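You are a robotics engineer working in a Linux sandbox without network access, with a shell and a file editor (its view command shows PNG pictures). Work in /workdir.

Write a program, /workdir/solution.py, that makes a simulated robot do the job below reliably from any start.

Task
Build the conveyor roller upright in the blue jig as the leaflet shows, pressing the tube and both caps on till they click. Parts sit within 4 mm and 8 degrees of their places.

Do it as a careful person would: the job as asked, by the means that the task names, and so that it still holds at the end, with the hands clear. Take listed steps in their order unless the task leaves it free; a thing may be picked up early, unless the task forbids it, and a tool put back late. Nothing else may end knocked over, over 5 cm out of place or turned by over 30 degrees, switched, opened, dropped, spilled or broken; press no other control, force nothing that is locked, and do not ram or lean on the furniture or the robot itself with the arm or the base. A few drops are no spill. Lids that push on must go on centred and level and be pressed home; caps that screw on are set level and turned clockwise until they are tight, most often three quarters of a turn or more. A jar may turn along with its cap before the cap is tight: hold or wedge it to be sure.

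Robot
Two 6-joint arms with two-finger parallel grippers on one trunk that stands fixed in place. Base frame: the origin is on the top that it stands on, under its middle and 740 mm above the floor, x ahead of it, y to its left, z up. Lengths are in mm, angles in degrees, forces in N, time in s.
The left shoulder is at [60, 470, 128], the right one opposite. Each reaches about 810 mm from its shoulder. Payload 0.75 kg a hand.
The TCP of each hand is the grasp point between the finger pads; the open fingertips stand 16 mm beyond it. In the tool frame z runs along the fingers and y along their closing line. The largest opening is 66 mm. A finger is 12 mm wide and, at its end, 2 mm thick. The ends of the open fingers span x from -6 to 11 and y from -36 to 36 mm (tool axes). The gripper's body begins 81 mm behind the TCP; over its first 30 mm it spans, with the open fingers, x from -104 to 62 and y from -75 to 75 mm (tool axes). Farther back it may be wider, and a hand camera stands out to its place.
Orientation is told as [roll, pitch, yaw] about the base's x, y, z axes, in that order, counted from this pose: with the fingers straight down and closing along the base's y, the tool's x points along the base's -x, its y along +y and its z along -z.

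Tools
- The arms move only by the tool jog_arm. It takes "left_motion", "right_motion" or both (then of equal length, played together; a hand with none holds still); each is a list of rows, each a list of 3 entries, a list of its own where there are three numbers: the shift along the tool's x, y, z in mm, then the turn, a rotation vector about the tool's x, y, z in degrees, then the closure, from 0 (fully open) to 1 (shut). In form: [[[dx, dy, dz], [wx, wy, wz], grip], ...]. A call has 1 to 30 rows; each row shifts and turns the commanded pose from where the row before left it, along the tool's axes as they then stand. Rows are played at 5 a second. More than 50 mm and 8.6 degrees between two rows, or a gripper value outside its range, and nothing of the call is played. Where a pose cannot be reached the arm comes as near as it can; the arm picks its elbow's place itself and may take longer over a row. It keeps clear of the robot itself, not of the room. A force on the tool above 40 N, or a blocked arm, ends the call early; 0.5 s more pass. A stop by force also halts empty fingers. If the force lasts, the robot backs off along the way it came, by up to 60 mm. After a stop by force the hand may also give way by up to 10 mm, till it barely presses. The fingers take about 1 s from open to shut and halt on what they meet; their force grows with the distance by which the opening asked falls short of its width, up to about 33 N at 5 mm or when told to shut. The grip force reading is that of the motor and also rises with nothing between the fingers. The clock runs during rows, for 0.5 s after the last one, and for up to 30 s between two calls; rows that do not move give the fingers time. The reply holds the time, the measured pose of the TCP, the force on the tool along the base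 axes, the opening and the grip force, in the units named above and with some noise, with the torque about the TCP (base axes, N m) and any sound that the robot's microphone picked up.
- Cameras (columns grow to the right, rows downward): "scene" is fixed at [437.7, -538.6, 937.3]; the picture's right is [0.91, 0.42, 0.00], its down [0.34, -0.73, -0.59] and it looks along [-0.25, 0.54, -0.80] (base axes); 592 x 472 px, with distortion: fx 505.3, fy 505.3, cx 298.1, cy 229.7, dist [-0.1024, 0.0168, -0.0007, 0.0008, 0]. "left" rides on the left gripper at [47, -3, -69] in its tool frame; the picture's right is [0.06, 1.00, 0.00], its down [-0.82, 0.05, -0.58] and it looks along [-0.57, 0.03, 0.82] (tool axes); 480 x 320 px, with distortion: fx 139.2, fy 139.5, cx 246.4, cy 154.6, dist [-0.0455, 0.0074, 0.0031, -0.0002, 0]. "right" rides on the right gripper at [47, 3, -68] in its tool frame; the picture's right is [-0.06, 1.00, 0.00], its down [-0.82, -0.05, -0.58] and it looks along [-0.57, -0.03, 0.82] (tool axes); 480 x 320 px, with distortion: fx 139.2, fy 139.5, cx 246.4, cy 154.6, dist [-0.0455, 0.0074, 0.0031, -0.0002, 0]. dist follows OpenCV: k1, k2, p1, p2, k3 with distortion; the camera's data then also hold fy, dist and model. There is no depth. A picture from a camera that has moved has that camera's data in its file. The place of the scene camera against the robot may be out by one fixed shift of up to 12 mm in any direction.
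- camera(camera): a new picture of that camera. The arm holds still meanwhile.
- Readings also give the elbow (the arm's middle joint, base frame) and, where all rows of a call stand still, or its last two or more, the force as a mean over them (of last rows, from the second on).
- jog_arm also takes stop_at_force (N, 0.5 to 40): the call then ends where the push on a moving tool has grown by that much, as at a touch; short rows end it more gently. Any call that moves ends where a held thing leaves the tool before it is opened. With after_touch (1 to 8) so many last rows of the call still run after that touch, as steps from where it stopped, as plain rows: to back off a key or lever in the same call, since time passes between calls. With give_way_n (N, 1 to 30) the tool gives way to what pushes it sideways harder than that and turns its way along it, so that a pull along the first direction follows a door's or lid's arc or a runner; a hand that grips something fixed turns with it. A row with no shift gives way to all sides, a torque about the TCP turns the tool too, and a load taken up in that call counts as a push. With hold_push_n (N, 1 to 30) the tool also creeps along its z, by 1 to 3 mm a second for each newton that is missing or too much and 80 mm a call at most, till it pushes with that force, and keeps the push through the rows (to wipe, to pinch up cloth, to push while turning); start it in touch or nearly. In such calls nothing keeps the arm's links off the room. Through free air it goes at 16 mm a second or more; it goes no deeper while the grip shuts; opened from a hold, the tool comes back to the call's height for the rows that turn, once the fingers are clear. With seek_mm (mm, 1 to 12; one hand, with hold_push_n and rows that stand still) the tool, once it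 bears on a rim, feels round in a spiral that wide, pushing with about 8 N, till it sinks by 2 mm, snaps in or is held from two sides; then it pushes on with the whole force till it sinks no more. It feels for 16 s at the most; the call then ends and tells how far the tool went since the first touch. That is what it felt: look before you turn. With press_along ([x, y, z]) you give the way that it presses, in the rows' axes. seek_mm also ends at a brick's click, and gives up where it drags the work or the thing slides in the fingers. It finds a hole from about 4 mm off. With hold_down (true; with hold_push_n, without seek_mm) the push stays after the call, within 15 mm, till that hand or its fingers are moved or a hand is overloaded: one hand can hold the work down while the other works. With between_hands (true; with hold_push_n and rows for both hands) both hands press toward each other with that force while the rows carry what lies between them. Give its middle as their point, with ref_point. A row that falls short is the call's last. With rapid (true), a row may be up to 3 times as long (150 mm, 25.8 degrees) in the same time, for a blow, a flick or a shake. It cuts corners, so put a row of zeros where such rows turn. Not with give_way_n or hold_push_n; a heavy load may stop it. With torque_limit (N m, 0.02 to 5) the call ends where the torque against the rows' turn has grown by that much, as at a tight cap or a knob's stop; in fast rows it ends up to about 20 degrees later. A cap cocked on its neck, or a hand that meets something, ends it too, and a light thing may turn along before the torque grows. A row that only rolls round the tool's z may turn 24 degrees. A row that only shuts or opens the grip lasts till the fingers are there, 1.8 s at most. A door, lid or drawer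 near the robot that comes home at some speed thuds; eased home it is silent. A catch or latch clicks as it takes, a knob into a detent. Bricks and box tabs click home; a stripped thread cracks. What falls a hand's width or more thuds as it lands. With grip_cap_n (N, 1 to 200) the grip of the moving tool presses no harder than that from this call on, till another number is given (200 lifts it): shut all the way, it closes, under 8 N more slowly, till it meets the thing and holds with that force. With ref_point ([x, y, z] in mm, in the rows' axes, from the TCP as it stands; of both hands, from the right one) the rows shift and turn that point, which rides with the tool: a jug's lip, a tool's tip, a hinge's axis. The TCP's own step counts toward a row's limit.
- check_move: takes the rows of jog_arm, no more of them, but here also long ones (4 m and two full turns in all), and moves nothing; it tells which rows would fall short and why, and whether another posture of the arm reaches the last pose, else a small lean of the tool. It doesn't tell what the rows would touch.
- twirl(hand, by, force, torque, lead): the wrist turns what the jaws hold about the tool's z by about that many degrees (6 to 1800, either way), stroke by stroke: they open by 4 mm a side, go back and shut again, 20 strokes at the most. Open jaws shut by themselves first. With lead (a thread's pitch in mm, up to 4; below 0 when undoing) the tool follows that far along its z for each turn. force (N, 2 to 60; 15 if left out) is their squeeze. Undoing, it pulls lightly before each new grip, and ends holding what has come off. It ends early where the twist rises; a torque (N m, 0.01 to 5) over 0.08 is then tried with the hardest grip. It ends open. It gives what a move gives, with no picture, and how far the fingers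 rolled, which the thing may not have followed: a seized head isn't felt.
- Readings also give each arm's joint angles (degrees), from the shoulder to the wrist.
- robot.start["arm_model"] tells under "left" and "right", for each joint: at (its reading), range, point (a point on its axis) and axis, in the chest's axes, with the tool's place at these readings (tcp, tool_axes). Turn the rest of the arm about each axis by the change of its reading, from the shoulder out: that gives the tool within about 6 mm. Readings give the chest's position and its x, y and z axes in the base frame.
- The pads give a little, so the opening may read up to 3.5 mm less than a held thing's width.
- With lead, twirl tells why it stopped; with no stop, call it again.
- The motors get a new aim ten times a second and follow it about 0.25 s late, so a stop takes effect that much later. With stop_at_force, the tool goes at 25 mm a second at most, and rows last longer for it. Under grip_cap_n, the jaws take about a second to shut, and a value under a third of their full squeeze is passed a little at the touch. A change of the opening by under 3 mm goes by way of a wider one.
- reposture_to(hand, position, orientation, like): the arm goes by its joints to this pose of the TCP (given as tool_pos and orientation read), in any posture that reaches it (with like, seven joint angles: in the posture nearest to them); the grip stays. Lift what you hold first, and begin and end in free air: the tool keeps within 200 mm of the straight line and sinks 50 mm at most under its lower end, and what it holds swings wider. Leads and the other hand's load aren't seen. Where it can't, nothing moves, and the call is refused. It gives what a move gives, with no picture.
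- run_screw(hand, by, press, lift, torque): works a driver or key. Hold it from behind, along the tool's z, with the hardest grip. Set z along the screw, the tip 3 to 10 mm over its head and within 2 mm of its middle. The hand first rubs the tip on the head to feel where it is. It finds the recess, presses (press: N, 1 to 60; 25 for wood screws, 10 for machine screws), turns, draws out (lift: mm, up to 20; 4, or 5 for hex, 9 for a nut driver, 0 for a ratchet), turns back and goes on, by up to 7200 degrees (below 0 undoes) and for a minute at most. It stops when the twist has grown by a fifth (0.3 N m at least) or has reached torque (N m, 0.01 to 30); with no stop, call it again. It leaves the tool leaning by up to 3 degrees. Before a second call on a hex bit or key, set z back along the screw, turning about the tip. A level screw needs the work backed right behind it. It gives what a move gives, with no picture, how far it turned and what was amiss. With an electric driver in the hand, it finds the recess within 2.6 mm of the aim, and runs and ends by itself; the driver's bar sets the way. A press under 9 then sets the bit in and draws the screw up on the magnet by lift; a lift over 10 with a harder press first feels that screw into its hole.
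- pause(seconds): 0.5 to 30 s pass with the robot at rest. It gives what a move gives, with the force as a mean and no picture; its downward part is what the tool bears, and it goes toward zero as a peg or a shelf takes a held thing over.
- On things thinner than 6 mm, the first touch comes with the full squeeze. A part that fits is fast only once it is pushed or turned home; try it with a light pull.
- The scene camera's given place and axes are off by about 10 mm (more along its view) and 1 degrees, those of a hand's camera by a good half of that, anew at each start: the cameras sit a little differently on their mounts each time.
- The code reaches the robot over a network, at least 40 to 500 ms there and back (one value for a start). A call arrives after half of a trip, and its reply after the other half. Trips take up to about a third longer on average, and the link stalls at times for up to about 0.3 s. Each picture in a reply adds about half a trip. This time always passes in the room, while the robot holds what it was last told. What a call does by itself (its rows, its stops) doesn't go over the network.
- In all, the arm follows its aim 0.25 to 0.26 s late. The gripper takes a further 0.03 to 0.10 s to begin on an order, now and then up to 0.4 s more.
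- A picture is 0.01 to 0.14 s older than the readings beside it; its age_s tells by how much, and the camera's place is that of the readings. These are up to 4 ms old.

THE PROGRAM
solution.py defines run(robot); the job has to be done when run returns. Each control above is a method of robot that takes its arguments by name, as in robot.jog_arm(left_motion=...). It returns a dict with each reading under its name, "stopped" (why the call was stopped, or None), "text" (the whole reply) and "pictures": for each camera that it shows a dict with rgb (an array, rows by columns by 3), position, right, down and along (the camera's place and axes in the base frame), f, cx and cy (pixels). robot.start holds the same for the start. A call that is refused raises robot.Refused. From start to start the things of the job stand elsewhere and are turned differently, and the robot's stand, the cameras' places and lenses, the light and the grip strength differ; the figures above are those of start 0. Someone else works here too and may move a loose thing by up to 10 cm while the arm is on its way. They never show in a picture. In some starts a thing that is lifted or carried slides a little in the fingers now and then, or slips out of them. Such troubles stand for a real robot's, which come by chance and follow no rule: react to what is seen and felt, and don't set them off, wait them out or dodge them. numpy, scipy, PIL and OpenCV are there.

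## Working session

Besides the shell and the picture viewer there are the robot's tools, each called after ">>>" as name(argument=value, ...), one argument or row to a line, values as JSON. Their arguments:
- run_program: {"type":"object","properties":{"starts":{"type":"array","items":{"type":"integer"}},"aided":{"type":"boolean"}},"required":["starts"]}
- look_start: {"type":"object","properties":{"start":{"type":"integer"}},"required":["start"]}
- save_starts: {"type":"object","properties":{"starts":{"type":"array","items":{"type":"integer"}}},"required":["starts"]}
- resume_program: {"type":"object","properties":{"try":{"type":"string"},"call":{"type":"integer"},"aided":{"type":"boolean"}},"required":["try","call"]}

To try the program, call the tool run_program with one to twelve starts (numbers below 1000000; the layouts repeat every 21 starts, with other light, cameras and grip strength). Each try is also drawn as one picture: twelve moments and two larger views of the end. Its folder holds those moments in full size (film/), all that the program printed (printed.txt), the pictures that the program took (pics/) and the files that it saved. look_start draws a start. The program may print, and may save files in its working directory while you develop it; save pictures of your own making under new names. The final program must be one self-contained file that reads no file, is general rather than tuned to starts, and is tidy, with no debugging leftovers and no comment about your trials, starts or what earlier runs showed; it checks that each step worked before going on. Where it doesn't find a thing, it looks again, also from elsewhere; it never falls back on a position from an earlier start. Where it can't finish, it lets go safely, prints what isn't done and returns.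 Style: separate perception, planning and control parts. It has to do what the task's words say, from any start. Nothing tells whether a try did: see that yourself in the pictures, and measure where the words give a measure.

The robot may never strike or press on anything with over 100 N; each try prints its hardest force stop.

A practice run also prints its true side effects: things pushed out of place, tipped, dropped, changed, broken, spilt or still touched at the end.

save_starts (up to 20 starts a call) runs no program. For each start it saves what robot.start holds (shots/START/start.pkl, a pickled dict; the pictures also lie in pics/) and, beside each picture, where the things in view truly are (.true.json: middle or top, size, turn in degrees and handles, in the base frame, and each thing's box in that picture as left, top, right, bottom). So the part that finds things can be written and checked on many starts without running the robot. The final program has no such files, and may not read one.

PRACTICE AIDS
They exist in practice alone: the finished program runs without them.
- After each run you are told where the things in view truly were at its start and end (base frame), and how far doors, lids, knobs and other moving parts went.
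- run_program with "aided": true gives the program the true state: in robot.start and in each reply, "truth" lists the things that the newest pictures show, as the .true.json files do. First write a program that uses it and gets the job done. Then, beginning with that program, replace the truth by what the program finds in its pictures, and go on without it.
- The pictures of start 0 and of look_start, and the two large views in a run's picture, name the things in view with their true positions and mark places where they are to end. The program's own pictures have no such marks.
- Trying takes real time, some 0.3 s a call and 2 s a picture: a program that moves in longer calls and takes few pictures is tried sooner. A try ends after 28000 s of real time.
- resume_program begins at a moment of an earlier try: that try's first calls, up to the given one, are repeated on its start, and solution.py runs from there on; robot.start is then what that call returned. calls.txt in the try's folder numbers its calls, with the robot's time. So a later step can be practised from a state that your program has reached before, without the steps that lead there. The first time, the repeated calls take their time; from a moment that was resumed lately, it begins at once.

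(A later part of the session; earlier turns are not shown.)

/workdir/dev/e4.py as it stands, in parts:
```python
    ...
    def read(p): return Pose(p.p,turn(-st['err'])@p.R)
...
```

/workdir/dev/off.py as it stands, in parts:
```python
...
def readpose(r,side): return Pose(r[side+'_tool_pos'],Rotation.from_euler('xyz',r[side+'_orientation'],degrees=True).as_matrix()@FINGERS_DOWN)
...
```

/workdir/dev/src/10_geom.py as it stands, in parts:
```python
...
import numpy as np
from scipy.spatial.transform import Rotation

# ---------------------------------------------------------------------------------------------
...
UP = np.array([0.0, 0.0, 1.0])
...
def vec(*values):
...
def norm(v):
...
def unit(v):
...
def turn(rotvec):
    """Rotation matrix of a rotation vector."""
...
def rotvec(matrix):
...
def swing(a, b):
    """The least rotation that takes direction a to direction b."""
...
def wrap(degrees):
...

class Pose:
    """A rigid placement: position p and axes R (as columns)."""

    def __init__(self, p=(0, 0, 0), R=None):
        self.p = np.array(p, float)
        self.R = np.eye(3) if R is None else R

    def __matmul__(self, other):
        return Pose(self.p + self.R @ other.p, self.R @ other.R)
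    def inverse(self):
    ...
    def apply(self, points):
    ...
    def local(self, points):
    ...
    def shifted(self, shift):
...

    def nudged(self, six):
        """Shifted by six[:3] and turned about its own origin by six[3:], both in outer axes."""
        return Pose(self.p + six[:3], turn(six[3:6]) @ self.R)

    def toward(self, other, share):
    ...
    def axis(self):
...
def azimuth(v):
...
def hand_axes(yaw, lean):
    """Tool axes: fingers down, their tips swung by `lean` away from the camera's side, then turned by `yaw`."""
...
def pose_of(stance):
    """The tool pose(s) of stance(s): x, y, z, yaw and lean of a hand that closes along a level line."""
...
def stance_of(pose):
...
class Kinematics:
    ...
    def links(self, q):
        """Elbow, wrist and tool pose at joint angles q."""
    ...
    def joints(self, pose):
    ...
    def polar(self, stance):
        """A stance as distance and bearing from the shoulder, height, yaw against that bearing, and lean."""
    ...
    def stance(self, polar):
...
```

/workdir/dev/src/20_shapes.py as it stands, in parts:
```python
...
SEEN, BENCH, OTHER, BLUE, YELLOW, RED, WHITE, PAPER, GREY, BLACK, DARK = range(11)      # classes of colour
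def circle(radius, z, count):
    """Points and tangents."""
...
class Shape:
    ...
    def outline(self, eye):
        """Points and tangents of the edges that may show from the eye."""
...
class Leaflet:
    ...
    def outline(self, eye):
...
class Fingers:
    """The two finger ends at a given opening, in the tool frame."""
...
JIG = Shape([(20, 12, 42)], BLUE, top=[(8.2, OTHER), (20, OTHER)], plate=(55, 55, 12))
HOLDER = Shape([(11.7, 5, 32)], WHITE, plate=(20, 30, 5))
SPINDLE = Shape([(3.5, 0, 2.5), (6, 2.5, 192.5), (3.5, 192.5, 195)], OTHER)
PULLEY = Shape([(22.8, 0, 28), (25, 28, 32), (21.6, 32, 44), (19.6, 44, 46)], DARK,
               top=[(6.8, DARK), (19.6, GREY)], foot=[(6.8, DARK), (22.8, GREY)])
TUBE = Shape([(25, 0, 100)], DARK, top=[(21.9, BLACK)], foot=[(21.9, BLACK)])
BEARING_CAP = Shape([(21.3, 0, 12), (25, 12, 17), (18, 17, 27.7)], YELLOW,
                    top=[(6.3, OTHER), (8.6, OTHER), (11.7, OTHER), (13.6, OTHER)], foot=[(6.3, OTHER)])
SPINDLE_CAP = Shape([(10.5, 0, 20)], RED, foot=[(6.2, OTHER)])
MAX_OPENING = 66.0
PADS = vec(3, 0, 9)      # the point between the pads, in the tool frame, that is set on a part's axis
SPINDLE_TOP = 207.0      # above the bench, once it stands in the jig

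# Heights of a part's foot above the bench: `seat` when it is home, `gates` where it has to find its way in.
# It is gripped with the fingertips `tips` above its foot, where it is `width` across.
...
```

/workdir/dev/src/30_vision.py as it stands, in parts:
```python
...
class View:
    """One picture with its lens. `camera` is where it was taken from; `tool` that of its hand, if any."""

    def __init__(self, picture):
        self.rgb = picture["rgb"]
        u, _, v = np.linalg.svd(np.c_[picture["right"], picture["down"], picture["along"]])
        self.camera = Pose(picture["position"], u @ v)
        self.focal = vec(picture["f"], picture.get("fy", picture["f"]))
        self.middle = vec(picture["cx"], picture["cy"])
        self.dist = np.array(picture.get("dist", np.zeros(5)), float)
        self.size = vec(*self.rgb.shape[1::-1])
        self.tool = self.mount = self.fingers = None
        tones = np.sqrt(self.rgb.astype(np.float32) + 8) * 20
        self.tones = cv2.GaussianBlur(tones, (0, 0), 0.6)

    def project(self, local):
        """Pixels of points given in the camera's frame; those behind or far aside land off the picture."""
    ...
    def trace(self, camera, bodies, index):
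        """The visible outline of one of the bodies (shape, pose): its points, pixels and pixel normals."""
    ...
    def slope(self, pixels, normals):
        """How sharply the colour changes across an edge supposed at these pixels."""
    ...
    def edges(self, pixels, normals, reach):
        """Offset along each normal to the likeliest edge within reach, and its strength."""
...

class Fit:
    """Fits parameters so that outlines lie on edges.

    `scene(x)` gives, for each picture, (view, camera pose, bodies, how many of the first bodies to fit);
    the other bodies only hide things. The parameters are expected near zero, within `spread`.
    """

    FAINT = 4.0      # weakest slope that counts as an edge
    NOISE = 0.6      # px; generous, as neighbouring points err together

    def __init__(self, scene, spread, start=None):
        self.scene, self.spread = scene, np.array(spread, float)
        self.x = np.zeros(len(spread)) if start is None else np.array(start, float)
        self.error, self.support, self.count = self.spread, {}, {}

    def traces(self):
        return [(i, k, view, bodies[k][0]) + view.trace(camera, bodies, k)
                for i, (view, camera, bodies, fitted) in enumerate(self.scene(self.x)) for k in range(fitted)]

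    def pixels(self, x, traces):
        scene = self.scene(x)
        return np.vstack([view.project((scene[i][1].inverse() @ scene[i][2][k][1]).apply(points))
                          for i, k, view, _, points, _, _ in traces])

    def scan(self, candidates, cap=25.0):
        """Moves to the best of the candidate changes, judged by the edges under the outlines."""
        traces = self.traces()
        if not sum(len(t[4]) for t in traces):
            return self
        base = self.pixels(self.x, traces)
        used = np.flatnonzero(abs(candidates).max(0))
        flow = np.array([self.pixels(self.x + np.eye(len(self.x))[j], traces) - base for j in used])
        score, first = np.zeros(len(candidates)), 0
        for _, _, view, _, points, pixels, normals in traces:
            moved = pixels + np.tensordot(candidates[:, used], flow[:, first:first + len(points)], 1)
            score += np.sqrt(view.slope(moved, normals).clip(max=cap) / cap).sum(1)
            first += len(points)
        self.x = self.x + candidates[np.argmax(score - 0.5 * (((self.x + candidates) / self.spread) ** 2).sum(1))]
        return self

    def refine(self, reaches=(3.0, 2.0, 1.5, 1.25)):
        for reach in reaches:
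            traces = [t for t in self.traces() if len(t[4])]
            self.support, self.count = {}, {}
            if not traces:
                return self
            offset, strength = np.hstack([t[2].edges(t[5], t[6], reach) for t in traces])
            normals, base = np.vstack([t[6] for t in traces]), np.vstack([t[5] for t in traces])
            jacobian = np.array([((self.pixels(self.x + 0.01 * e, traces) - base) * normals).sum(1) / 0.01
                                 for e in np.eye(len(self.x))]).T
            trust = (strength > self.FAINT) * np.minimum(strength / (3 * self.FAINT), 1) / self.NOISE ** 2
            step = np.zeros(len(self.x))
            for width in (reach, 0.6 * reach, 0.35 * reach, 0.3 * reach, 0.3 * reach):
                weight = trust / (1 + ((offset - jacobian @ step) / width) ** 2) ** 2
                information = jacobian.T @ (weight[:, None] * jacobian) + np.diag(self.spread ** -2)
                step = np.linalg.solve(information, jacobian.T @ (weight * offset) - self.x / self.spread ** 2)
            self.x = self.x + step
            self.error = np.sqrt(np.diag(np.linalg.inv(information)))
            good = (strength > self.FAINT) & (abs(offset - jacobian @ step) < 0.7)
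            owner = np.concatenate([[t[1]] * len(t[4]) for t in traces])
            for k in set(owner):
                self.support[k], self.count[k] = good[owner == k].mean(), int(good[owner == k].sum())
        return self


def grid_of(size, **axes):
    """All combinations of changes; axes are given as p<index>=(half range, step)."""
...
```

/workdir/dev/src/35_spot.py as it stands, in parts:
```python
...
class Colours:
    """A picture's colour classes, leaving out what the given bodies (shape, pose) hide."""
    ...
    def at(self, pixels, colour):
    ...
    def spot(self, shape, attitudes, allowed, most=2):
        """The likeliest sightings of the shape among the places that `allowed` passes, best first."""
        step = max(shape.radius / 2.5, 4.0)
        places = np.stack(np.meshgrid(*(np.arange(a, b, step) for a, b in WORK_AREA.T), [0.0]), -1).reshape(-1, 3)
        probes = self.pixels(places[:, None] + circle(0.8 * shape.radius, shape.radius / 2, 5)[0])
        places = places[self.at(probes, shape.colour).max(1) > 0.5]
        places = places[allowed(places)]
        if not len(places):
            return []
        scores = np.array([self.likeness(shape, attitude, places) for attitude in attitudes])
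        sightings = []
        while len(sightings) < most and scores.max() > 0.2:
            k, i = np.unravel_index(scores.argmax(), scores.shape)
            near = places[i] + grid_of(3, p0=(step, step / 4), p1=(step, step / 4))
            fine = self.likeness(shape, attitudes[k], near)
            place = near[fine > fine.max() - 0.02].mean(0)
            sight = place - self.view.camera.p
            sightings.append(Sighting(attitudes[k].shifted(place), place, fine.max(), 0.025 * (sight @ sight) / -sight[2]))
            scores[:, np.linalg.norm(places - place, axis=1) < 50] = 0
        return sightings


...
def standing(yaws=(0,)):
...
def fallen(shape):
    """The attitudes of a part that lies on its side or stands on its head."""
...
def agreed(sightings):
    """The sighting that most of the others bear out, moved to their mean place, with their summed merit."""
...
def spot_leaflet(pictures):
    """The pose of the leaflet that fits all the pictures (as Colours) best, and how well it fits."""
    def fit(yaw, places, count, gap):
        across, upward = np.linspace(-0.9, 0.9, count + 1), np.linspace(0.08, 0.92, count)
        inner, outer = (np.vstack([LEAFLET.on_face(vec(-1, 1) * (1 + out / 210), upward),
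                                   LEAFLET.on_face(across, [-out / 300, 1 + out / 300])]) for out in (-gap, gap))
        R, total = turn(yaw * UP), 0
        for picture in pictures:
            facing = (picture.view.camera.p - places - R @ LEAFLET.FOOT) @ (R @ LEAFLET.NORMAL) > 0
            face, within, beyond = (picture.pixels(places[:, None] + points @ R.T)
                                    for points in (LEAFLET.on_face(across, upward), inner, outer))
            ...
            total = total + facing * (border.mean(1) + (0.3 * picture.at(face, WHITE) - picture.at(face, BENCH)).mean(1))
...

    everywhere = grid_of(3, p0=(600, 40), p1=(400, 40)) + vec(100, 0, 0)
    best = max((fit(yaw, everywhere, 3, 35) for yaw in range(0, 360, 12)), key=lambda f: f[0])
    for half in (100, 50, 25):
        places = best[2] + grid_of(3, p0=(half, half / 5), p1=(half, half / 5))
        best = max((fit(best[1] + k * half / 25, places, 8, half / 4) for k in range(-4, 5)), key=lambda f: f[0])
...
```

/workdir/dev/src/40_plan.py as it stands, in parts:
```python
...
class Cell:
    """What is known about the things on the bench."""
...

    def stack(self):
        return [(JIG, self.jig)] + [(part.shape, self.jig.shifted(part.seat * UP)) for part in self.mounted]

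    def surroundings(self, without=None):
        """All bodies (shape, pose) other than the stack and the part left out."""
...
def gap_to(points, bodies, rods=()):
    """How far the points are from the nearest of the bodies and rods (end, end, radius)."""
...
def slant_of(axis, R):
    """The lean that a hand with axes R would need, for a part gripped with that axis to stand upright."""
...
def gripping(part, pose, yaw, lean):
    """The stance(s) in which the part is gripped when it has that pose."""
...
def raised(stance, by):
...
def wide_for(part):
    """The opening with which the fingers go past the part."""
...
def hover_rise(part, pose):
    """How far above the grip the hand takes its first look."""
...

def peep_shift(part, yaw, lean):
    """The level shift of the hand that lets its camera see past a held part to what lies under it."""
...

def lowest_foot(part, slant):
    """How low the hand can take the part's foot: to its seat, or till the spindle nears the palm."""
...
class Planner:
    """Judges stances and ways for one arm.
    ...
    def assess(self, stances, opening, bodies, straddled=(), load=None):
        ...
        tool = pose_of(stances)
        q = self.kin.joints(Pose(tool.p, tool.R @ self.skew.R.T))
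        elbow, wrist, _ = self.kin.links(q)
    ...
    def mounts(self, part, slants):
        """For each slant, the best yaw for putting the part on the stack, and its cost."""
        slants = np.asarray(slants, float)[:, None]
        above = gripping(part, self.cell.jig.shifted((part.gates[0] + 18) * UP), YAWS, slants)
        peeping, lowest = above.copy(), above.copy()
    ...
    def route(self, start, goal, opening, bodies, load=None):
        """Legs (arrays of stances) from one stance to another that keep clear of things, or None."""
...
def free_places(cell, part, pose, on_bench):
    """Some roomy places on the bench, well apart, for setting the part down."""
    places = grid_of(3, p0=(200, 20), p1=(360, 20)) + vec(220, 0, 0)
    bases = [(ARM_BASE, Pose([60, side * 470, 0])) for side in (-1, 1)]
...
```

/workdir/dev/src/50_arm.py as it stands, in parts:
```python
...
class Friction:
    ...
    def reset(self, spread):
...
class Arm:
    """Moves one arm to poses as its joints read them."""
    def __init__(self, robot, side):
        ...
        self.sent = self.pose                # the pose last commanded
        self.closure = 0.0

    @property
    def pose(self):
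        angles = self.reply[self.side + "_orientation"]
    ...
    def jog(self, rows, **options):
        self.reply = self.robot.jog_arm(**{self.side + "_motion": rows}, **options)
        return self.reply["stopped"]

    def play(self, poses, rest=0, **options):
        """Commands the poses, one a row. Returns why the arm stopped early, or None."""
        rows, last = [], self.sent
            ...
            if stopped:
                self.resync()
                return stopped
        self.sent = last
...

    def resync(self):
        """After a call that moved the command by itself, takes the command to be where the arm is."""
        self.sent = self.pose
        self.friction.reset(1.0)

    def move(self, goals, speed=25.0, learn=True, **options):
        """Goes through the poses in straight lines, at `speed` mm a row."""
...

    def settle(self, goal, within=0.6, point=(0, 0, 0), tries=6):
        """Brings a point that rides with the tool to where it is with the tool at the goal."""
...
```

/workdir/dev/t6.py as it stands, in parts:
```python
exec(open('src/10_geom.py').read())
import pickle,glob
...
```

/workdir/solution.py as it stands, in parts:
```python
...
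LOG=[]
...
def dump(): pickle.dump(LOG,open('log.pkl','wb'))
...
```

```bash
cd /workdir/runs/007_start1; cut -c1-230 printed.txt | grep -v "^$" | head -150; cd /workdir/dev; python mont.py /tmp/m.png 6 0.42 ../runs/007_start1/ov_0[1-9]*.png ../runs/007_start1/ov_1*.png ../runs/007_start1/ov_2[019]*.png ../runs/007_start1/ov_3[1-5]*.png
```

```text
===== steel
mount [ 38.5   2.2 -58.4] 1.0
  measure steel1 [ 0.1 -2.2 -0.4 -0.2  1.1  0. ] [0.6 0.3 1.6 0.1 0.2 0. ] {0: 0.9, 1: 0.74} err [-0.2  1.1  0. ]
hover t 12.8 p [490.7 371.6 230.8] err [ 0.1 -0.6  2.2] [-0.  -0.3 -0.2] F [ 4.5 -1.5 -0.4] w 66.0 0.0  
  measure steel2 [-0.1  0.5  0.2 -0.1 -0.1  0. ] [0.5 0.2 1.1 0.1 0.1 0. ] {0: 0.81, 1: 0.71} err [-0.3  1.   0. ]
down t 21.4 p [491.3 372.4 156.8] err [ 0.8 -0.4  1. ] [-0.2 -0.3 -0.1] F [ 1.9 -1.3  2.9] w 66.0 0.2  
down t 22.4 p [490.2 372.5 155.9] err [-0.3 -0.3  0.1] [-0.1  0.  -0.1] F [ 4.1 -1.4  1.7] w 66.0 0.0  
  measure steel3 [-0.6  0.1 -0.5 -0.1 -0.1  0. ] [0.2 0.1 0.2 0.1 0.1 0. ] {0: 0.6, 1: 0.61} err [-0.4  0.8  0. ]
down t 24.2 p [489.9 372.7 155.7] err [ 0.  -0.1  0.4] [-0.2 -0.1 -0.1] F [-0.9 -0.9 -1. ] w 66.0 0.1  
grip t 26.1 p [490.1 372.7 155.9] F [-1.6  0.1 -0.7] w 11.2 32.6  
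grip t 27.5 p [490.1 372.7 156. ] F [-1.2 -0.  -0. ] w 11.2 33.1  
     truth steel ([488.0, 375.0, 104.0], 0)
  pull t 28.6 p [489.5 372.9 157.6] err [-0.4  0.1 -2.7] [ 0.   0.  -0.2] F [-4.8  1.9 -3.6] w 11.2 33.0  
  pull t 29.7 p [490.4 372.8 165.6] err [ 0.5 -0.   0.3] [0.1 0.  0.1] F [-1.7 -0.4 -6. ] w 11.2 33.0  
  pull t 30.7 p [490.  373.3 168.9] err [ 0.1  0.5 -1.4] [-0.   0.3  0.2] F [-0.3 -0.9 -6.5] w 11.2 32.8  
  pull t 31.9 p [490.1 373.  175.4] err [0.2 0.2 0.1] [-0.1 -0.  -0.1] F [-0.3 -0.4 -7. ] w 11.2 33.0  
  pull t 32.9 p [489.6 372.8 178.9] err [-0.3 -0.  -1.4] [-0.   0.2 -0.2] F [-2.6  0.9 -6.4] w 11.2 33.5  
  pull t 34.1 p [490.8 373.3 186. ] err [0.9 0.5 0.7] [ 0.1 -0.2  0.2] F [ 0.4  0.5 -5.7] w 11.2 32.2  
  pull t 35.2 p [489.9 372.7 190.1] err [ 0.  -0.1 -0.2] [-0.1  0.1 -0.2] F [-3.   0.6 -6.5] w 11.2 32.8  
  pull t 36.2 p [490.1 372.5 194.8] err [ 0.2 -0.3 -0.5] [-0.1 -0.   0. ] F [-3.2  1.5 -6.4] w 11.2 33.0  
lifted t 38.1 p [490.4 372.9 234.6] F [-10.4   2.6  -7.4] w 11.2 32.7  
  inhand steel [ 0.3 -0.2 -1.7  0.2 -1.2 -0. ] [0.2 0.  0.1 0.1 0.1 0. ] 0.860655737704918 H [  0.3  -0.1 148.7] [ 0.  0. -1.]
     truth steel ([488.0, 375.0, 182.0], 0)
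at jig t 43.8 p [238.7 199.6 206.9] F [ 0.  -0.7  1.9] w 11.2 32.9  
  measure steel_jig [-7.  -2.8 -1.6  1.8  1.4  0. ] [1.7 1.6 1.  0.5 0.5 0. ] {0: 0.75} err [1.4 2.3 0. ]
  inhand steel_jig [-0.  -0.1  0.1  0.1  0.1 -0. ] [0.2 0.  0.1 0.1 0.1 0. ] 0.8617886178861789 H [  0.4  -0.5 148.7] [ 0.  0. -1.]
     truth steel ([240.0, 207.0, 154.0], 2)
aligned t 51.5 p [231.2 195.2 198.9] err [-0.5 -0.7 -0.2] [0.  0.2 0.1] F [-0.5  0.1 -2.7] w 11.2 33.3  
  measure steel_aligned [-0.3 -0.2 -0.5  0.1  0.1  0. ] [1.1 1.1 0.9 0.4 0.4 0. ] {0: 0.85} err [1.5 2.4 0. ]
    glide t 60.1 p [230.8 195.3 194.8] err [-0.6 -0.4  0.1] [ 0.1 -0.2 -0. ] F [0.2 0.1 1.9] w 11.2 32.6  
    glide t 61.2 p [231.3 195.3 190.6] err [-0.1 -0.4  0.1] [ 0.2 -0.1  0.1] F [ 0.6 -1.8  2. ] w 11.2 32.7  
    glide t 62.2 p [231.5 195.9 187.5] err [0.1 0.2 1.3] [-0.   0.1  0.1] F [ 2.2 -4.4  1.3] w 11.2 33.3  
    glide t 63.3 p [231.3 195.9 181. ] err [-0.1  0.2 -1. ] [ 0.1  0.1 -0. ] F [ 1.9 -0.8  2.5] w 11.2 32.8  
    glide t 64.5 p [231.5 195.5 179.2] err [ 0.1 -0.2  1.4] [ 0.  0. -0.] F [ 2.2 -4.4  2.5] w 11.2 32.9  
    glide t 65.5 p [231.3 196.  172.3] err [-0.1  0.3 -1.3] [ 0.1  0.1 -0. ] F [ 1.7 -1.7  1.7] w 11.2 33.2  
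     truth steel ([234.0, 202.0, 119.0], 2)
     truth steel ([234.0, 202.0, 119.0], 2)
    glide t 67.6 p [231.4 195.6 167. ] err [-0.  -0.1 -0.7] [ 0.3  0.2 -0. ] F [-0.3 -0.7  1.9] w 11.2 33.2  
    glide t 68.7 p [231.6 196.  164. ] err [0.2 0.3 0.9] [-0.  -0.  -0.1] F [ 3.6 -6.3  3.5] w 11.2 32.8  
    glide t 70.0 p [232.4 194.3 162.4] err [ 1.  -1.4  3.8] [-0.8 -0.5  0.1] F [ 3.2 -4.2 17.3] w 11.2 33.3  
     truth steel ([235.0, 201.0, 110.0], 2)
push 6 t 72.9 p [231.5 195.8 162.6] F [ 1.4 -0.9  8.5] w 11.2 33.2  
   foot z 16.010908331911562
     truth steel ([234.0, 202.0, 110.0], 2)
ease t 74.5 p [231.1 197.5 162.5] F [ 0.6  2.9 -6.8] w 11.2 33.4  
open t 76.5 p [231.4 197.5 162.5] F [ 1.  -1.5  1. ] w 66.0 0.0  
     truth steel ([237.0, 202.0, 110.0], 0)
     truth steel ([237.0, 202.0, 110.0], 0)
===== black
  measure black1 [-3.4 -2.8  0.6 -0.6 -0.2 -0. ] [0.7 0.6 0.4 0.5 0.6 0. ] {0: 0.87} err [0.9 2.2 0. ]
hover t 87.7 p [243.  328.5  74.7] err [ 0.4 -0.2  0.1] [-0.1 -0.1 -0. ] F [-3.4  2.3 -0.1] w 66.0 0.0  
  measure black2 [ 0.8 -0.5  0.4  0.1 -0.2  0. ] [0.2 0.2 0.2 0.3 0.3 0. ] {0: 0.85} err [1. 2. 0.]
down t 89.8 p [242.2 328.9  48.3] err [-1.2  0.7 -2.2] [ 0.1 -0.  -0.1] F [-0.5 -1.9  3.9] w 66.0 0.2  
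down t 92.0 p [242.9 327.9  50.7] err [-0.5 -0.3  0.2] [ 0.1 -0.1 -0.1] F [-3.2  4.1  0.9] w 66.0 0.0  
  measure black3 [ 0.5  0.1 -0.3  0.3 -0.3  0. ] [0.1 0.1 0.1 0.3 0.3 0. ] {0: 0.72} err [1.2 1.7 0. ]
down t 96.0 p [244.6 328.4  51.2] err [0.7 0.1 0.9] [-0.3 -0.2 -0.1] F [ 0.4 -0.8  0.1] w 66.0 0.0  
grip t 98.0 p [244.7 328.6  51.3] F [-0.1 -0.1  0.1] w 42.2 32.8  
grip t 99.5 p [244.8 328.6  51.3] F [-0.5  0.4 -0.1] w 42.2 32.9  
     truth black ([244.0, 333.0, 23.0], 0)
lifted t 101.1 p [243.9 328.5  89.7] F [ 0.7  0.4 -5.7] w 42.2 33.3  
  inhand black [ 0.2  0.4 -0.3 -0.4 -0.1  0. ] [0.1 0.1 0.2 0.4 0.2 0. ] 0.7352941176470589 H [ 3.5  0.3 50.1] [-0. -0. -1.]
     truth black ([243.0, 333.0, 62.0], 0)
at jig t 106.5 p [267.2 161.1 270. ] F [-3.5  6.5 -5.4] w 42.2 33.0  
  measure black_jig [ 4.9  1.2  1.8 -0.2 -0.7  0. ] [0.2 0.1 0.9 0.1 0.1 0. ] {0: 0.86, 1: 0.77} err [1. 1. 0.]
  inhand black_jig [-0.1  0.2  0.2  0.4  0.1  0. ] [0.1 0.1 0.2 0.4 0.2 0. ] 0.6470588235294118 H [ 3.5  0.2 50.3] [-0. -0. -1.]
     truth steel ([237.0, 202.0, 110.0], 0)
aligned t 114.7 p [236.  196.9 267.1] err [-0.4  0.4  0.2] [ 0.2 -0.  -0. ] F [-1.4  2.2 -4. ] w 42.2 32.7  
  measure black_aligned [-1.3 -1.5 -5.9  0.1  0.2  0. ] [1.9 1.8 2.3 0.4 0.4 0. ] {0: 0.78} err [1.2 1.2 0. ]
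    glide t 117.5 p [235.6 195.2 257.3] err [0.5 0.2 0.2] [-0.1 -0.3 -0.1] F [ 5.6 -6.6  4.3] w 42.2 32.8  
    glide t 118.9 p [233.9 194.1 253.1] err [-1.2 -0.9  0.2] [-0.2  0.1  0.3] F [ 0.4 -0.4  2.3] w 42.2 32.8  
    glide t 120.0 p [234.4 194.7 248.4] err [-0.7 -0.3 -0.3] [-0.1  0.2  0.3] F [ 1.5 -4.3  3.7] w 42.2 32.8  
    glide t 121.0 p [235.3 195.5 242.9] err [ 0.2  0.5 -1.5] [ 0.3 -0.  -0. ] F [ 2.5 -4.1  3.3] w 42.2 33.2  
    glide t 122.1 p [235.1 195.6 241.3] err [0.  0.6 1.1] [ 0.1 -0.2 -0.1] F [ 4.  -7.3  2.6] w 42.2 32.7  
    glide t 123.1 p [235.1 194.4 235.9] err [ 0.  -0.6 -0.1] [ 0.2  0.2 -0. ] F [ 0.1 -0.4  3.1] w 42.2 33.3  
     truth black ([235.0, 201.0, 207.0], 1)
     truth steel ([236.0, 201.0, 110.0], 0)
    glide t 124.7 p [235.1 195.1 224.4] err [0.  0.1 0.1] [-0.1 -0.1 -0. ] F [ 5.1 -6.7  2.5] w 42.2 32.8  
    glide t 125.8 p [235.1 195.7 212.9] err [0.  0.7 0.2] [ 0.  -0.1 -0. ] F [ 0.4 -0.6  2.1] w 42.2 32.8  
    glide t 126.8 p [234.7 195.2 200.7] err [-0.4  0.2 -0.4] [ 0.2  0.  -0.1] F [ 0.5 -0.9  2.2] w 42.2 32.6  
    glide t 127.9 p [234.8 194.8 189. ] err [-0.3 -0.2 -0.5] [ 0.1 -0.  -0.1] F [1.1 0.3 3.3] w 42.2 32.7  
    glide t 129.1 p [234.8 194.8 178.3] err [-0.3 -0.2  0.4] [0.2 0.4 0.1] F [ 0.3 -1.1  4.1] w 42.2 32.7  
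    glide t 130.3 p [234.3 195.3 166.4] err [-0.8  0.3  0.1] [-0.2  0.   0.1] F [ 1.9 -1.1  3.2] w 42.2 32.9  
    glide t 131.3 p [234.6 195.7 154.7] err [-0.5  0.7 -0. ] [0.  0.  0.1] F [ 0.7 -0.9  4.1] w 42.2 32.8  
    glide t 132.4 p [234.8 195.3 142.7] err [-0.3  0.3 -0.4] [0.3 0.2 0.1] F [ 0.6 -0.7  3. ] w 42.2 32.2  
    glide t 133.5 p [235.7 195.2 131.3] err [ 0.6  0.2 -0.2] [-0.1  0.1  0.1] F [-0.4 -1.1  3.6] w 42.2 32.8  
open t 135.9 p [236.1 194.9 130.9] F [ 0.6 -1.7  1.5] w 66.0 0.0  
     truth black ([237.0, 201.0, 65.0], 0)
     truth steel ([237.0, 202.0, 110.0], 0)
===== roller
  measure roller1 [-6.4 -4.   0.4  1.2 -0.6 -0. ] [0.3 0.3 0.4 0.3 0.3 0. ] {0: 0.84} err [2.4 0.6 0. ]
hover t 151.9 p [ 82.7  73.6 129.1] err [-0.1  0.1  0.7] [-0.1 -0.  -0. ] F [-0.3  5.8 -2.5] w 66.0 0.1  
  measure roller2 [-0.  -0.4  1.  -0.1  0.   0. ] [0.2 0.1 0.2 0.2 0.2 0. ] {0: 0.84} err [2.3 0.6 0. ]
down t 154.4 p [82.5 73.5 93.1] err [-0.3  0.4  0.8] [-0.1  0.1 -0.1] F [-0.7 -1.   3.8] w 66.0 0.1  
down t 154.4 p [82.5 73.5 93.1] err [-0.3  0.4  0.8] [-0.1  0.1 -0.1] F [-0.7 -1.   3.8] w 66.0 0.1  
  measure roller3 [ 0.1 -0.6  0.9  0.1 -0.1  0. ] [0.1 0.1 0.1 0.2 0.2 0. ] {0: 0.83} err [2.4 0.5 0. ]
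down t 157.3 p [83.5 72.8 92.8] err [ 0.7  0.3 -0.4] [ 0.2 -0.1  0.2] F [ 0.3  0.4 -0.5] w 66.0 0.1  
grip t 159.3 p [83.6 72.6 93. ] F [-0.3  2.1 -0.3] w 49.6 32.8  
grip t 160.8 p [83.6 72.5 93. ] F [0.  2.2 0.1] w 49.6 32.5  
     truth roller ([89.0, 79.0, 50.0], 0)
lifted t 162.7 p [ 83.4  73.2 129. ] F [ 0.4  0.6 -9.1] w 49.6 32.7  
  inhand roller [-0.2  0.7 -0.2  0.2  0.5  0. ] [0.1 0.  0.1 0.1 0.1 0. ] 0.9513888888888888 H [ 2.6 -0.4 90.4] [-0.  0. -1.]
     truth roller ([88.0, 80.0, 86.0], 0)
at jig t 168.2 p [260.7 161.3 314.5] F [-2.6  4.2 -9. ] w 49.6 33.0  
  measure roller_jig [ 1.8  1.8  3.3 -1.   0.4 -0. ] [0.3 0.3 1.2 0.1 0.1 0. ] {0: 0.33, 1: 0.93, 2: 0.71} err [1.4 0.9 0. ]
  inhand roller_jig [ 0.   0.1 -0.   0.  -0.   0. ] [0.1 0.1 0.1 0.1 0.1 0. ] 0.9305555555555556 H [ 2.6 -0.4 90.4] [-0.  0. -1.]
     truth steel ([237.0, 202.0, 110.0], 0)
aligned t 175.3 p [236.8 197.3 303.2] err [ 0.6 -0.3 -1.2] [0.2 0.1 0.2] F [ 0.3  0.1 -3.7] w 49.6 32.6  
  measure roller_aligned [-0.7 -0.4 -5.9  0.1  0.1  0. ] [1.4 1.4 2.3 0.3 0.3 0. ] {0: 0.85, 2: 0.76} err [1.5 1.  0. ]
    glide t 181.4 p [235.4 197.1 293.9] err [-0.1 -0.1  1.1] [-0.3 -0.2  0.2] F [ 4.6 -6.8  2. ] w 49.6 32.3  
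    glide t 182.6 p [235.  196.6 286.9] err [-0.5 -0.6 -1.1] [ 0.  -0.1 -0.1] F [ 3.2 -4.9  1.2] w 49.6 32.9  
    glide t 183.7 p [235.2 196.6 283.5] err [-0.3 -0.6  0.3] [ 0.1 -0.  -0. ] F [ 4.3 -7.5  1.9] w 49.6 32.8  
    glide t 184.7 p [235.3 198.  279.3] err [-0.2  0.8  0.9] [ 0.1 -0.  -0. ] F [ 3.7 -8.2  2.6] w 49.6 32.4  
    glide t 185.8 p [236.  196.9 272.7] err [ 0.5 -0.3 -0.8] [-0.2 -0.1 -0. ] F [ 3.  -5.7  0.4] w 49.6 32.8  
     truth roller ([237.0, 202.0, 231.0], 0)
     truth steel ([237.0, 202.0, 110.0], 0)
    glide t 187.4 p [235.  197.4 259.1] err [-0.5  0.2  0.9] [ 0.1  0.1 -0.1] F [ 6.3 -7.4 -0.1] w 49.6 32.6  
    glide t 188.5 p [234.9 197.4 244.5] err [-0.6  0.2  0.7] [-0.3 -0.2  0.1] F [ 4.8 -6.4  0.9] w 49.6 32.4  
    glide t 189.7 p [235.5 198.1 229.8] err [-0.   0.9  0.5] [-0.3  0.1  0. ] F [-1.4 -0.2 -1.2] w 49.6 33.1  
    glide t 190.8 p [235.1 197.  215.4] err [-0.4 -0.2  0.5] [-0.   0.2  0. ] F [ 0.7 -1.5 -0.6] w 49.6 32.6  
    glide t 191.8 p [235.6 196.3 200.5] err [ 0.1 -0.9  0.1] [-0.  0. -0.] F [0.9 0.  0.6] w 49.6 33.0  
    glide t 192.9 p [235.8 197.7 185.8] err [ 0.3  0.5 -0.2] [ 0.1 -0.  -0. ] F [ 0.  -1.5  0.5] w 49.6 32.4  
    glide t 194.1 p [235.6 196.8 170.3] err [ 0.1 -0.4 -1.2] [ 0.  -0.1  0.1] F [-0.2 -2.4  0.5] w 49.6 32.9  
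    glide t 195.7 p [236.7 197.5 166.5] err [1.2 0.3 1.1] [-0.2  0.  -0. ] F [ 0.1 -2.2  4.7] w 49.6 32.4  {'heard': 'snap'}
    glide t 196.8 p [236.6 195.8 165.6] err [ 1.1 -1.4  5.1] [-0.7 -0.3 -0.1] F [ 0.3 -2.  19. ] w 49.7 33.0  
    glide t 197.8 p [235.9 196.1 163.5] err [ 0.4 -1.1  8. ] [-1.  -0.7  0.2] F [ 0.1 -1.7 22. ] w 49.8 33.3  
     truth roller ([237.0, 202.0, 124.0], 0)
.0001, 1.0]]
push 10 t 200.7 p [235.5 197.6 162.8] F [-0.  -0.5 11.2] w 49.6 33.1  
   foot z 81.23835040104079
     truth roller ([237.0, 203.0, 124.0], 1)
.0001, 1.0]]
push 18 t 204.1 p [236.1 196.4 162.4] F [-0.2 -0.6 18.1] w 49.7 33.1  
   foot z 80.83594218349907
     truth roller ([237.0, 202.0, 124.0], 0)
.0001, 1.0]]
push 28 t 207.5 p [236.9 195.  150.5] F [-1.3  0.2 22.4] w 49.8 33.5  
   foot z 68.95201624114746
     truth roller ([237.0, 202.0, 124.0], 0)
ease t 209.1 p [236.9 195.1 150. ] F [-1.4  0.3 16. ] w 49.7 32.6  
open t 211.2 p [237.1 195.1 150.1] F [ 0.6 -1.9  1.6] w 65.6 0.1  {'left hand out of reach, approached as far as the arm can': "row 1 (row 1: the arm can't take that pose from this posture; short by 0.0 mm and 3.0 degrees)"}
     truth roller ([237.0, 202.0, 124.0], 0)
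     truth steel ([237.0, 202.0, 110.0], 0)
===== yellow
  measure yellow1 [-13.1  14.9  -3.    0.2   0.1   0. ] [0.9 0.9 2.8 1.2 1.3 0. ] {0: 0.08} err [1.7 1.1 0. ]
hover t 222.2 p [169.4 -10.   52.4] err [-0.2  0.5 -0.3] [-0.  -0.1  0.2] F [  2.5 -11.6  -1.3] w 65.6 0.1  
  measure yellow2 [-0.8  2.1 -3.6 -0.  -0.1 -0. ] [0.6 0.6 1.  0.7 0.9 0. ] {0: 0.13} err [1.7 1.  0. ]
down t 229.9 p [168.6  -9.3  26.9] err [-0.1 -0.9 -1. ] [0.2 0.1 0. ] F [ 0.6 -3.1  3. ] w 65.6 0.0  
down t 232.1 p [169.   -8.3  27.9] err [0.3 0.1 0. ] [-0.   0.   0.1] F [-0.7  4.4  1.6] w 65.6 0.0  
  measure yellow3 [ 3.7  1.9 -0.5 -0.2 -0.1  0. ] [0.3 0.3 0.7 0.8 0.8 0. ] {0: 0.11} err [1.5 0.9 0. ]
down t 240.3 p [172.3  -6.6  27.9] err [-0.1 -0.1  0.5] [ 0.  -0.1  0.1] F [-0.8  3.9 -1.1] w 65.6 0.0  
```

View /tmp/m.png

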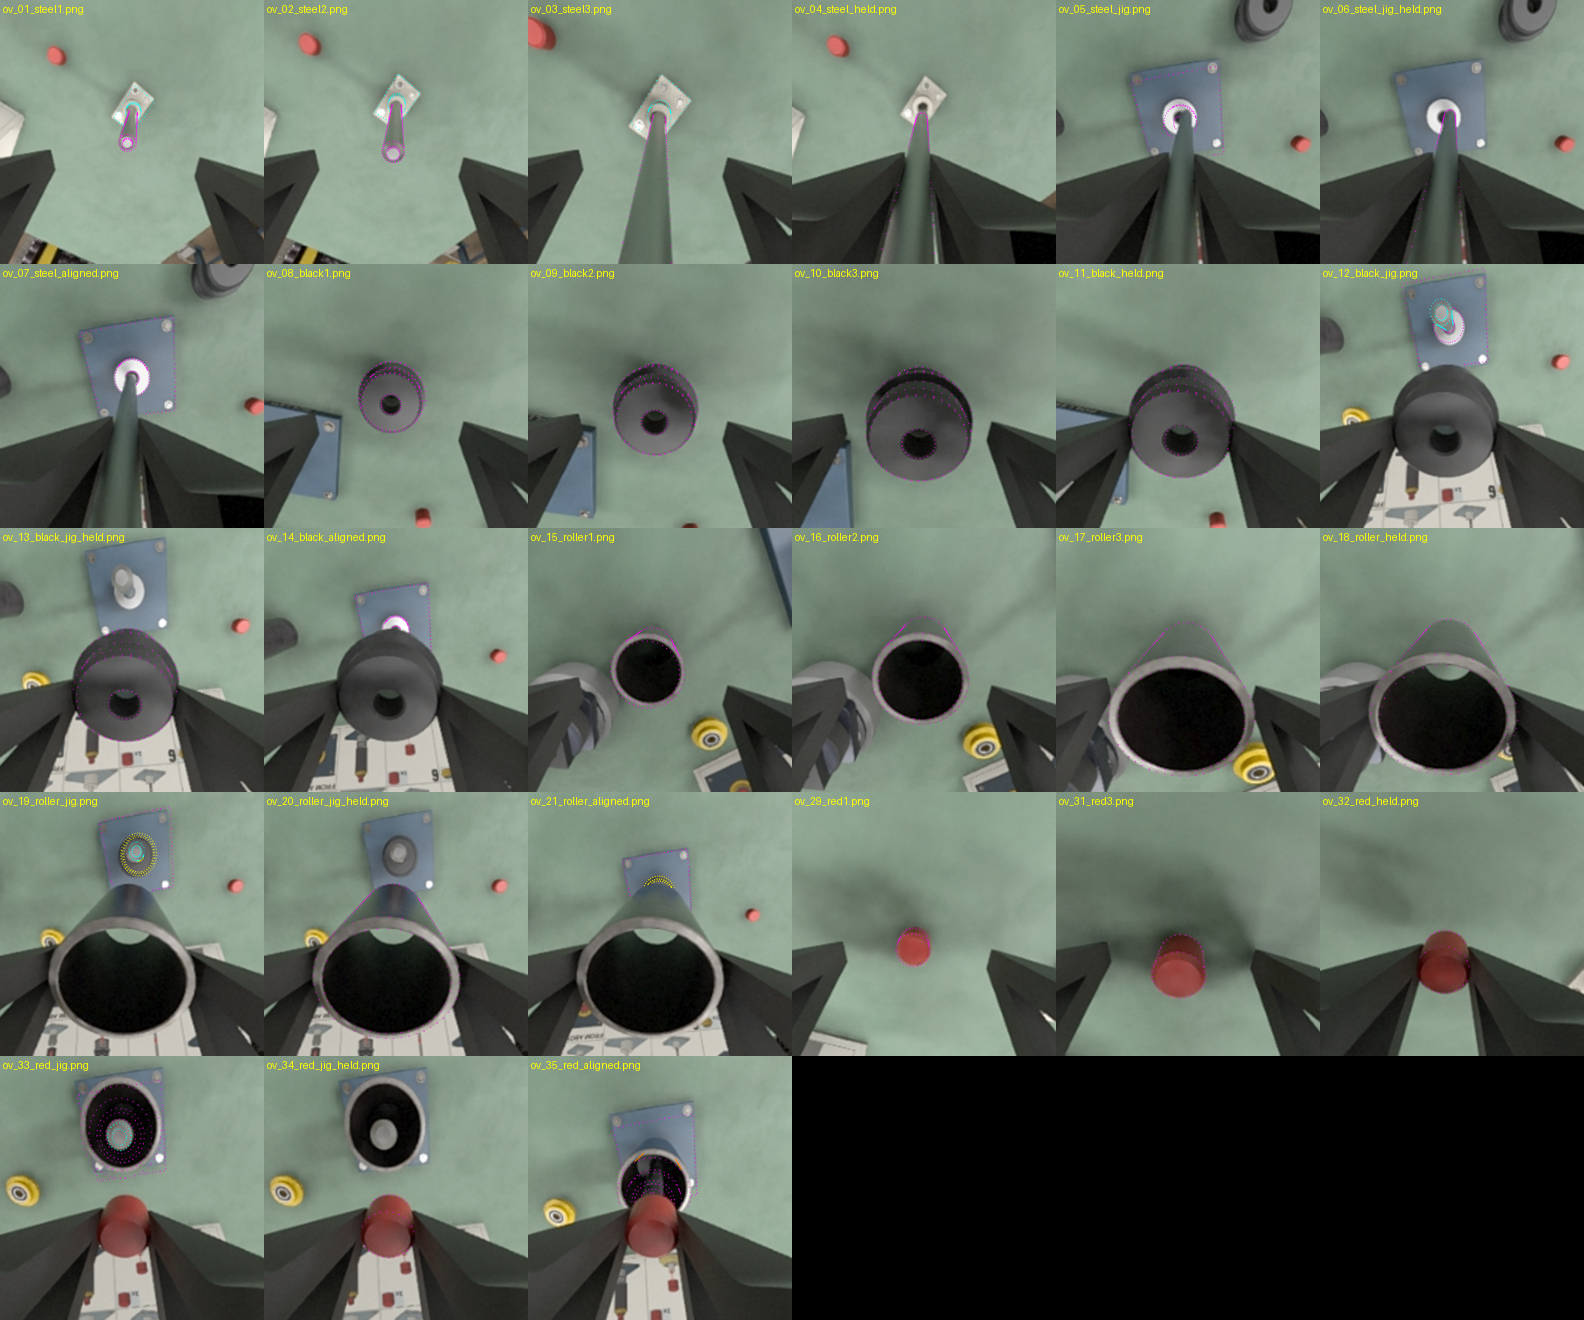

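```bash
cd /workdir/dev && rm -rf src_old && cp -r src src_old && python - <<'EOF'
import re
p='src/10_geom.py'; s=open(p).read()
s=s.replace("from scipy.spatial.transform import Rotation\n","from scipy.linalg import block_diag\nfrom scipy.optimize import least_squares\nfrom scipy.spatial.transform import Rotation\n")
s=s.replace('''    def nudged(self, six):
        """Shifted by six[:3] and turned about its own origin by six[3:], both in outer axes."""
        return Pose(self.p + six[:3], turn(six[3:6]) @ self.R)
''','''    def turned(self, by, about):
        R = turn(by)
        return Pose(about + R @ (self.p - about), R @ self.R)
''')
open(p,'w').write(s)

p='src/20_shapes.py'; s=open(p).read()
i=s.index('# Heights of a part')
s=s[:i]+'''# A part is gripped with the fingertips `tips` above its foot, where it is `width` across. On its way down it has
# to find the tops of its `gates`, the first of them `entry` above the bench; its foot is home at the height `seat`.
Part = namedtuple("Part", "name shape tips width gates entry seat clicks reversible")
PARTS = (
    Part("spindle", SPINDLE, 134.0, 12.0, (JIG,), 42.0, 12.0, False, True),
    Part("pulley", PULLEY, 33.5, 43.2, (SPINDLE,), SPINDLE_TOP, 42.0, False, False),
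    Part("tube", TUBE, 73.0, 50.0, (SPINDLE, PULLEY), SPINDLE_TOP, 74.0, True, True),
    Part("yellow cap", BEARING_CAP, 18.5, 36.0, (SPINDLE, TUBE), SPINDLE_TOP, 162.0, True, False),
    Part("red cap", SPINDLE_CAP, 6.0, 21.0, (SPINDLE,), SPINDLE_TOP, 191.0, True, False),
)
'''
s=s.replace("SPINDLE_TOP = 207.0      # above the bench, once it stands in the jig\n","SPINDLE_TOP = 207.0      # above the bench, once it stands in the jig\nHOLDER_FLOOR = 6.0       # where the spindle's foot is in its holder\n")
open(p,'w').write(s)

p='src/30_vision.py'; s=open(p).read()
s=s.replace('''    """One picture with its lens. `camera` is where it was taken from; `tool` that of its hand, if any."""
''','''    """One picture with its lens and the pose of its `camera`.

    That of a hand also has the hand's `eye`, its pose as read (`reading`) and as believed (`tool`), and its `fingers`.
    """
''')
s=s.replace("        self.tool = self.mount = self.fingers = None\n","        self.eye = self.reading = self.tool = self.fingers = None\n")
i=s.index('class Fit:')
s=s[:i]+'''class Fit:
    """Fits parameters so that outlines lie on edges.

    `scene(x)` gives (view, camera pose, bodies) for each picture. The first `fitted` bodies are fitted and the
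    others only hide things. The parameters are expected near zero, with that covariance. Afterwards `support`
    tells for each body what share of its outline lies on edges.
    """

    FAINT = 4.0      # weakest slope that counts as an edge
    NOISE = 0.6      # px; generous, as neighbouring points err together
    BUDGET = 5000    # candidates in a scan

    def __init__(self, scene, fitted, covariance):
        self.scene, self.fitted, self.covariance = scene, fitted, covariance
        self.prior = np.linalg.inv(covariance)
        self.x = np.zeros(len(covariance))
        self.support, self.shown = np.zeros(fitted), np.zeros(fitted)

    def traces(self, which):
        traces = [Trace(i, k, view, *view.trace(camera, bodies, k))
                  for i, (view, camera, bodies) in enumerate(self.scene(self.x)) for k in which]
        return [trace for trace in traces if len(trace.points) > 3]

    def flow(self, traces):
        """How the outline points move in the pictures with each parameter."""
        def pixels(x):
            scene = [(camera.inverse(), bodies) for _, camera, bodies in self.scene(x)]
            return np.vstack([t.view.project((scene[t.picture][0] @ scene[t.picture][1][t.body][1]).apply(t.points))
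                              for t in traces])

        return (np.array([pixels(self.x + 0.01 * e) for e in np.eye(len(self.x))]) - pixels(self.x)) / 0.01

    def scan(self, body, strong=25.0):
        """Tries all the likely changes that move the body most, and takes the one with most edges under its outline."""
        traces = self.traces([body])
        if not traces:
            return
        flow, root = self.flow(traces), np.linalg.cholesky(self.covariance)
        across = (flow * np.vstack([t.normals for t in traces])).sum(-1) / np.sqrt(flow.shape[1])
        ways, sizes, _ = np.linalg.svd(root.T @ across, full_matrices=False)
        ways, sizes, step = root @ ways[:, :3], sizes[:3], 0.7
        while np.prod(2 * (3 * sizes / step).astype(int) + 1) > self.BUDGET:
            step *= 1.1
        changes = grid_of(*((3, step / size) for size in sizes)) @ ways.T
        score, first = np.zeros(len(changes)), 0
        for t in traces:
            moved = t.pixels + np.tensordot(changes, flow[:, first:first + len(t.points)], 1)
            score += np.sqrt(t.view.slope(moved, t.normals).clip(max=strong) / strong).sum(1)
            first += len(t.points)
        x = self.x + changes
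        self.x = x[np.argmax(score - 0.5 * (x @ self.prior * x).sum(1))]

    def refine(self, bodies, reaches):
        for reach in reaches:
            traces = self.traces(range(bodies))
            if not traces:
                return
            offset, strength = np.hstack([t.view.edges(t.pixels, t.normals, reach) for t in traces])
            jacobian = (self.flow(traces) * np.vstack([t.normals for t in traces])).sum(-1).T
            trust = (strength > self.FAINT) * np.minimum(strength / (3 * self.FAINT), 1) / self.NOISE ** 2
            step = np.zeros(len(self.x))
            for width in (reach, 0.6 * reach, 0.35 * reach, 0.3 * reach, 0.3 * reach):
                weight = trust / (1 + ((offset - jacobian @ step) / width) ** 2) ** 2
                information = jacobian.T @ (weight[:, None] * jacobian) + self.prior
                step = np.linalg.solve(information, jacobian.T @ (weight * offset) - self.prior @ self.x)
            self.x, self.covariance = self.x + step, np.linalg.inv(information)
            good = (strength > self.FAINT) & (abs(offset - jacobian @ step) < 0.7)
            owner = np.concatenate([[t.body] * len(t.points) for t in traces])
            self.shown = np.bincount(owner, minlength=self.fitted)
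            self.support = np.bincount(owner, good, self.fitted) / np.maximum(self.shown, 1)

    def solve(self, strong=25.0):
        """Finds the bodies one after the other, each narrowing the search for the next."""
        for body in range(self.fitted):
            self.scan(body, strong)
            self.refine(body + 1, (3.0, 2.0))
        self.refine(self.fitted, (1.5, 1.25))
        return self


Trace = namedtuple("Trace", "picture body view points pixels normals")
'''
open(p,'w').write(s)

p='src/10_geom.py'; s=open(p).read()
s=s.replace('''class Pose:''','''def grid_of(*axes):
    """All the points of a grid about the origin; each axis is given as (half range, step)."""
    values = [np.arange(-int(half / step), int(half / step) + 1) * step for half, step in axes]
    return np.stack(np.meshgrid(*values), -1).reshape(-1, len(axes)).astype(float)


def level_grid(half_x, half_y, step):
    return grid_of((half_x, step), (half_y, step), (0, 1))


class Pose:''')
open(p,'w').write(s)
p='src/35_spot.py'; s=open(p).read()
s=s.replace("grid_of(3, p0=(step, step / 4), p1=(step, step / 4))","level_grid(step, step, step / 4)").replace("grid_of(3, p0=(600, 40), p1=(400, 40))","level_grid(600, 400, 40)").replace("grid_of(3, p0=(half, half / 5), p1=(half, half / 5))","level_grid(half, half, half / 5)")
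open(p,'w').write(s)
p='src/40_plan.py'; s=open(p).read()
s=s.replace("grid_of(3, p0=(200, 20), p1=(360, 20))","level_grid(200, 360, 20)").replace("part.gates[0]","part.entry")
s=s.replace("self.kin.joints(Pose(tool.p, tool.R @ self.skew.R.T))","self.kin.joints(tool @ self.skew.inverse())")
open(p,'w').write(s)
EOF
cat > src/33_track.py <<'EOF'


# ---------------------------------------------------------------------------------------------
# Perception: measuring things against the hand
# ---------------------------------------------------------------------------------------------

WELL_SEEN = 0.42      # share of an outline that has to lie on edges


def covariance_of(*spreads):
    return np.diag(np.hstack(spreads) ** 2.0)


class Eye:
    """A hand's camera: where it sits on the gripper (`mount`), and how that is turned against its readings (`skew`)."""

    def __init__(self, picture, reading):
        self.nominal = self.mount = reading.inverse() @ View(picture).camera
        self.skew = Pose()

    def view(self, picture, opening):
        view = View(picture)
        view.eye, view.reading, view.fingers = self, view.camera @ self.nominal.inverse(), Fingers(opening)
        self.place(view)
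        return view

    def place(self, view):
        view.tool = view.reading @ self.skew
        view.camera = view.tool @ self.mount

    def calibrate(self, views):
        """Finds the mount from the fingers in the pictures. Returns whether they showed well."""
        def mount(x):
            return self.nominal @ Pose(x[:3], turn(x[3:]))

        fit = Fit(lambda x: [(view, mount(x), [(view.fingers, Pose())]) for view in views], 1,
                  covariance_of(4.5, 4.5, 8, [0.4] * 3)).solve(strong=50.0)
        self.mount = mount(fit.x)
        for view in views:
            self.place(view)
        return fit.support[0] > 0.6


class Target:
    """Bodies that stand one on the other, followed from picture to picture as one arm's readings place them.

    Unknown are their common shift and yaw, the skew of the hand, and the lean and the rise of each body.
    """

    def __init__(self, eye, bodies, spread, lean=0.05):
        self.eye, self.bodies, self.last = eye, [bodies[0]], None
        self.covariance = covariance_of(spread, spread, 4, 6, 1.4, 1.4, 1.0, lean, lean, 0.05)
        for body in bodies[1:]:
            self.add(body)

    def add(self, body, lean=0.6, rise=0.3):
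        self.bodies = self.bodies + [body]
        self.covariance = block_diag(self.covariance, covariance_of(lean, lean, rise))

    @property
    def base(self):
        return self.bodies[0][1]

    @property
    def last_pose(self):
        return self.bodies[-1][1]

    def top_of(self, shape):
        return dict(self.bodies)[shape].apply(shape.height * UP)

    def placed(self, x):
        pivot = self.base.apply(self.bodies[0][0].height / 2 * UP)
        return [(shape, pose.turned(vec(*own[:2], x[3] * (k == 0)), pivot).shifted(x[:3] + own[2] * UP))
                for k, ((shape, pose), own) in enumerate(zip(self.bodies, x[7:].reshape(-1, 3)))]

    def drift(self, reading):
        """What the readings' errors may have changed by since the last picture."""
        step = Pose() if self.last is None else self.last.inverse() @ reading
        way = norm(step.p) + 3 * norm(rotvec(step.R))
        return covariance_of([0.2 + 0.015 * way] * 3, 0, [0.08 + 0.004 * way] * 3, [0] * 3 * len(self.bodies))

    def update(self, view, load=None, key=None):
        """Takes in a picture, if the bodies show well in it and the `key` shape among them. Returns whether they did."""
        in_hand = [(view.fingers, Pose())] + ([(load.part.shape, load.pose)] if load else [])

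        def skew(x):
            return self.eye.skew @ Pose(R=turn(x[4:7]))

        def scene(x):
            tool = view.reading @ skew(x)
            return [(view, tool @ self.eye.mount, self.placed(x) + [(shape, tool @ pose) for shape, pose in in_hand])]

        fit = Fit(scene, len(self.bodies), self.covariance + self.drift(view.reading)).solve()
        keys = [k for k, (shape, _) in enumerate(self.bodies) if shape is key]
        if fit.support @ fit.shown < max(WELL_SEEN * fit.shown.sum(), 12) or (fit.support[keys] < WELL_SEEN).any():
            return False
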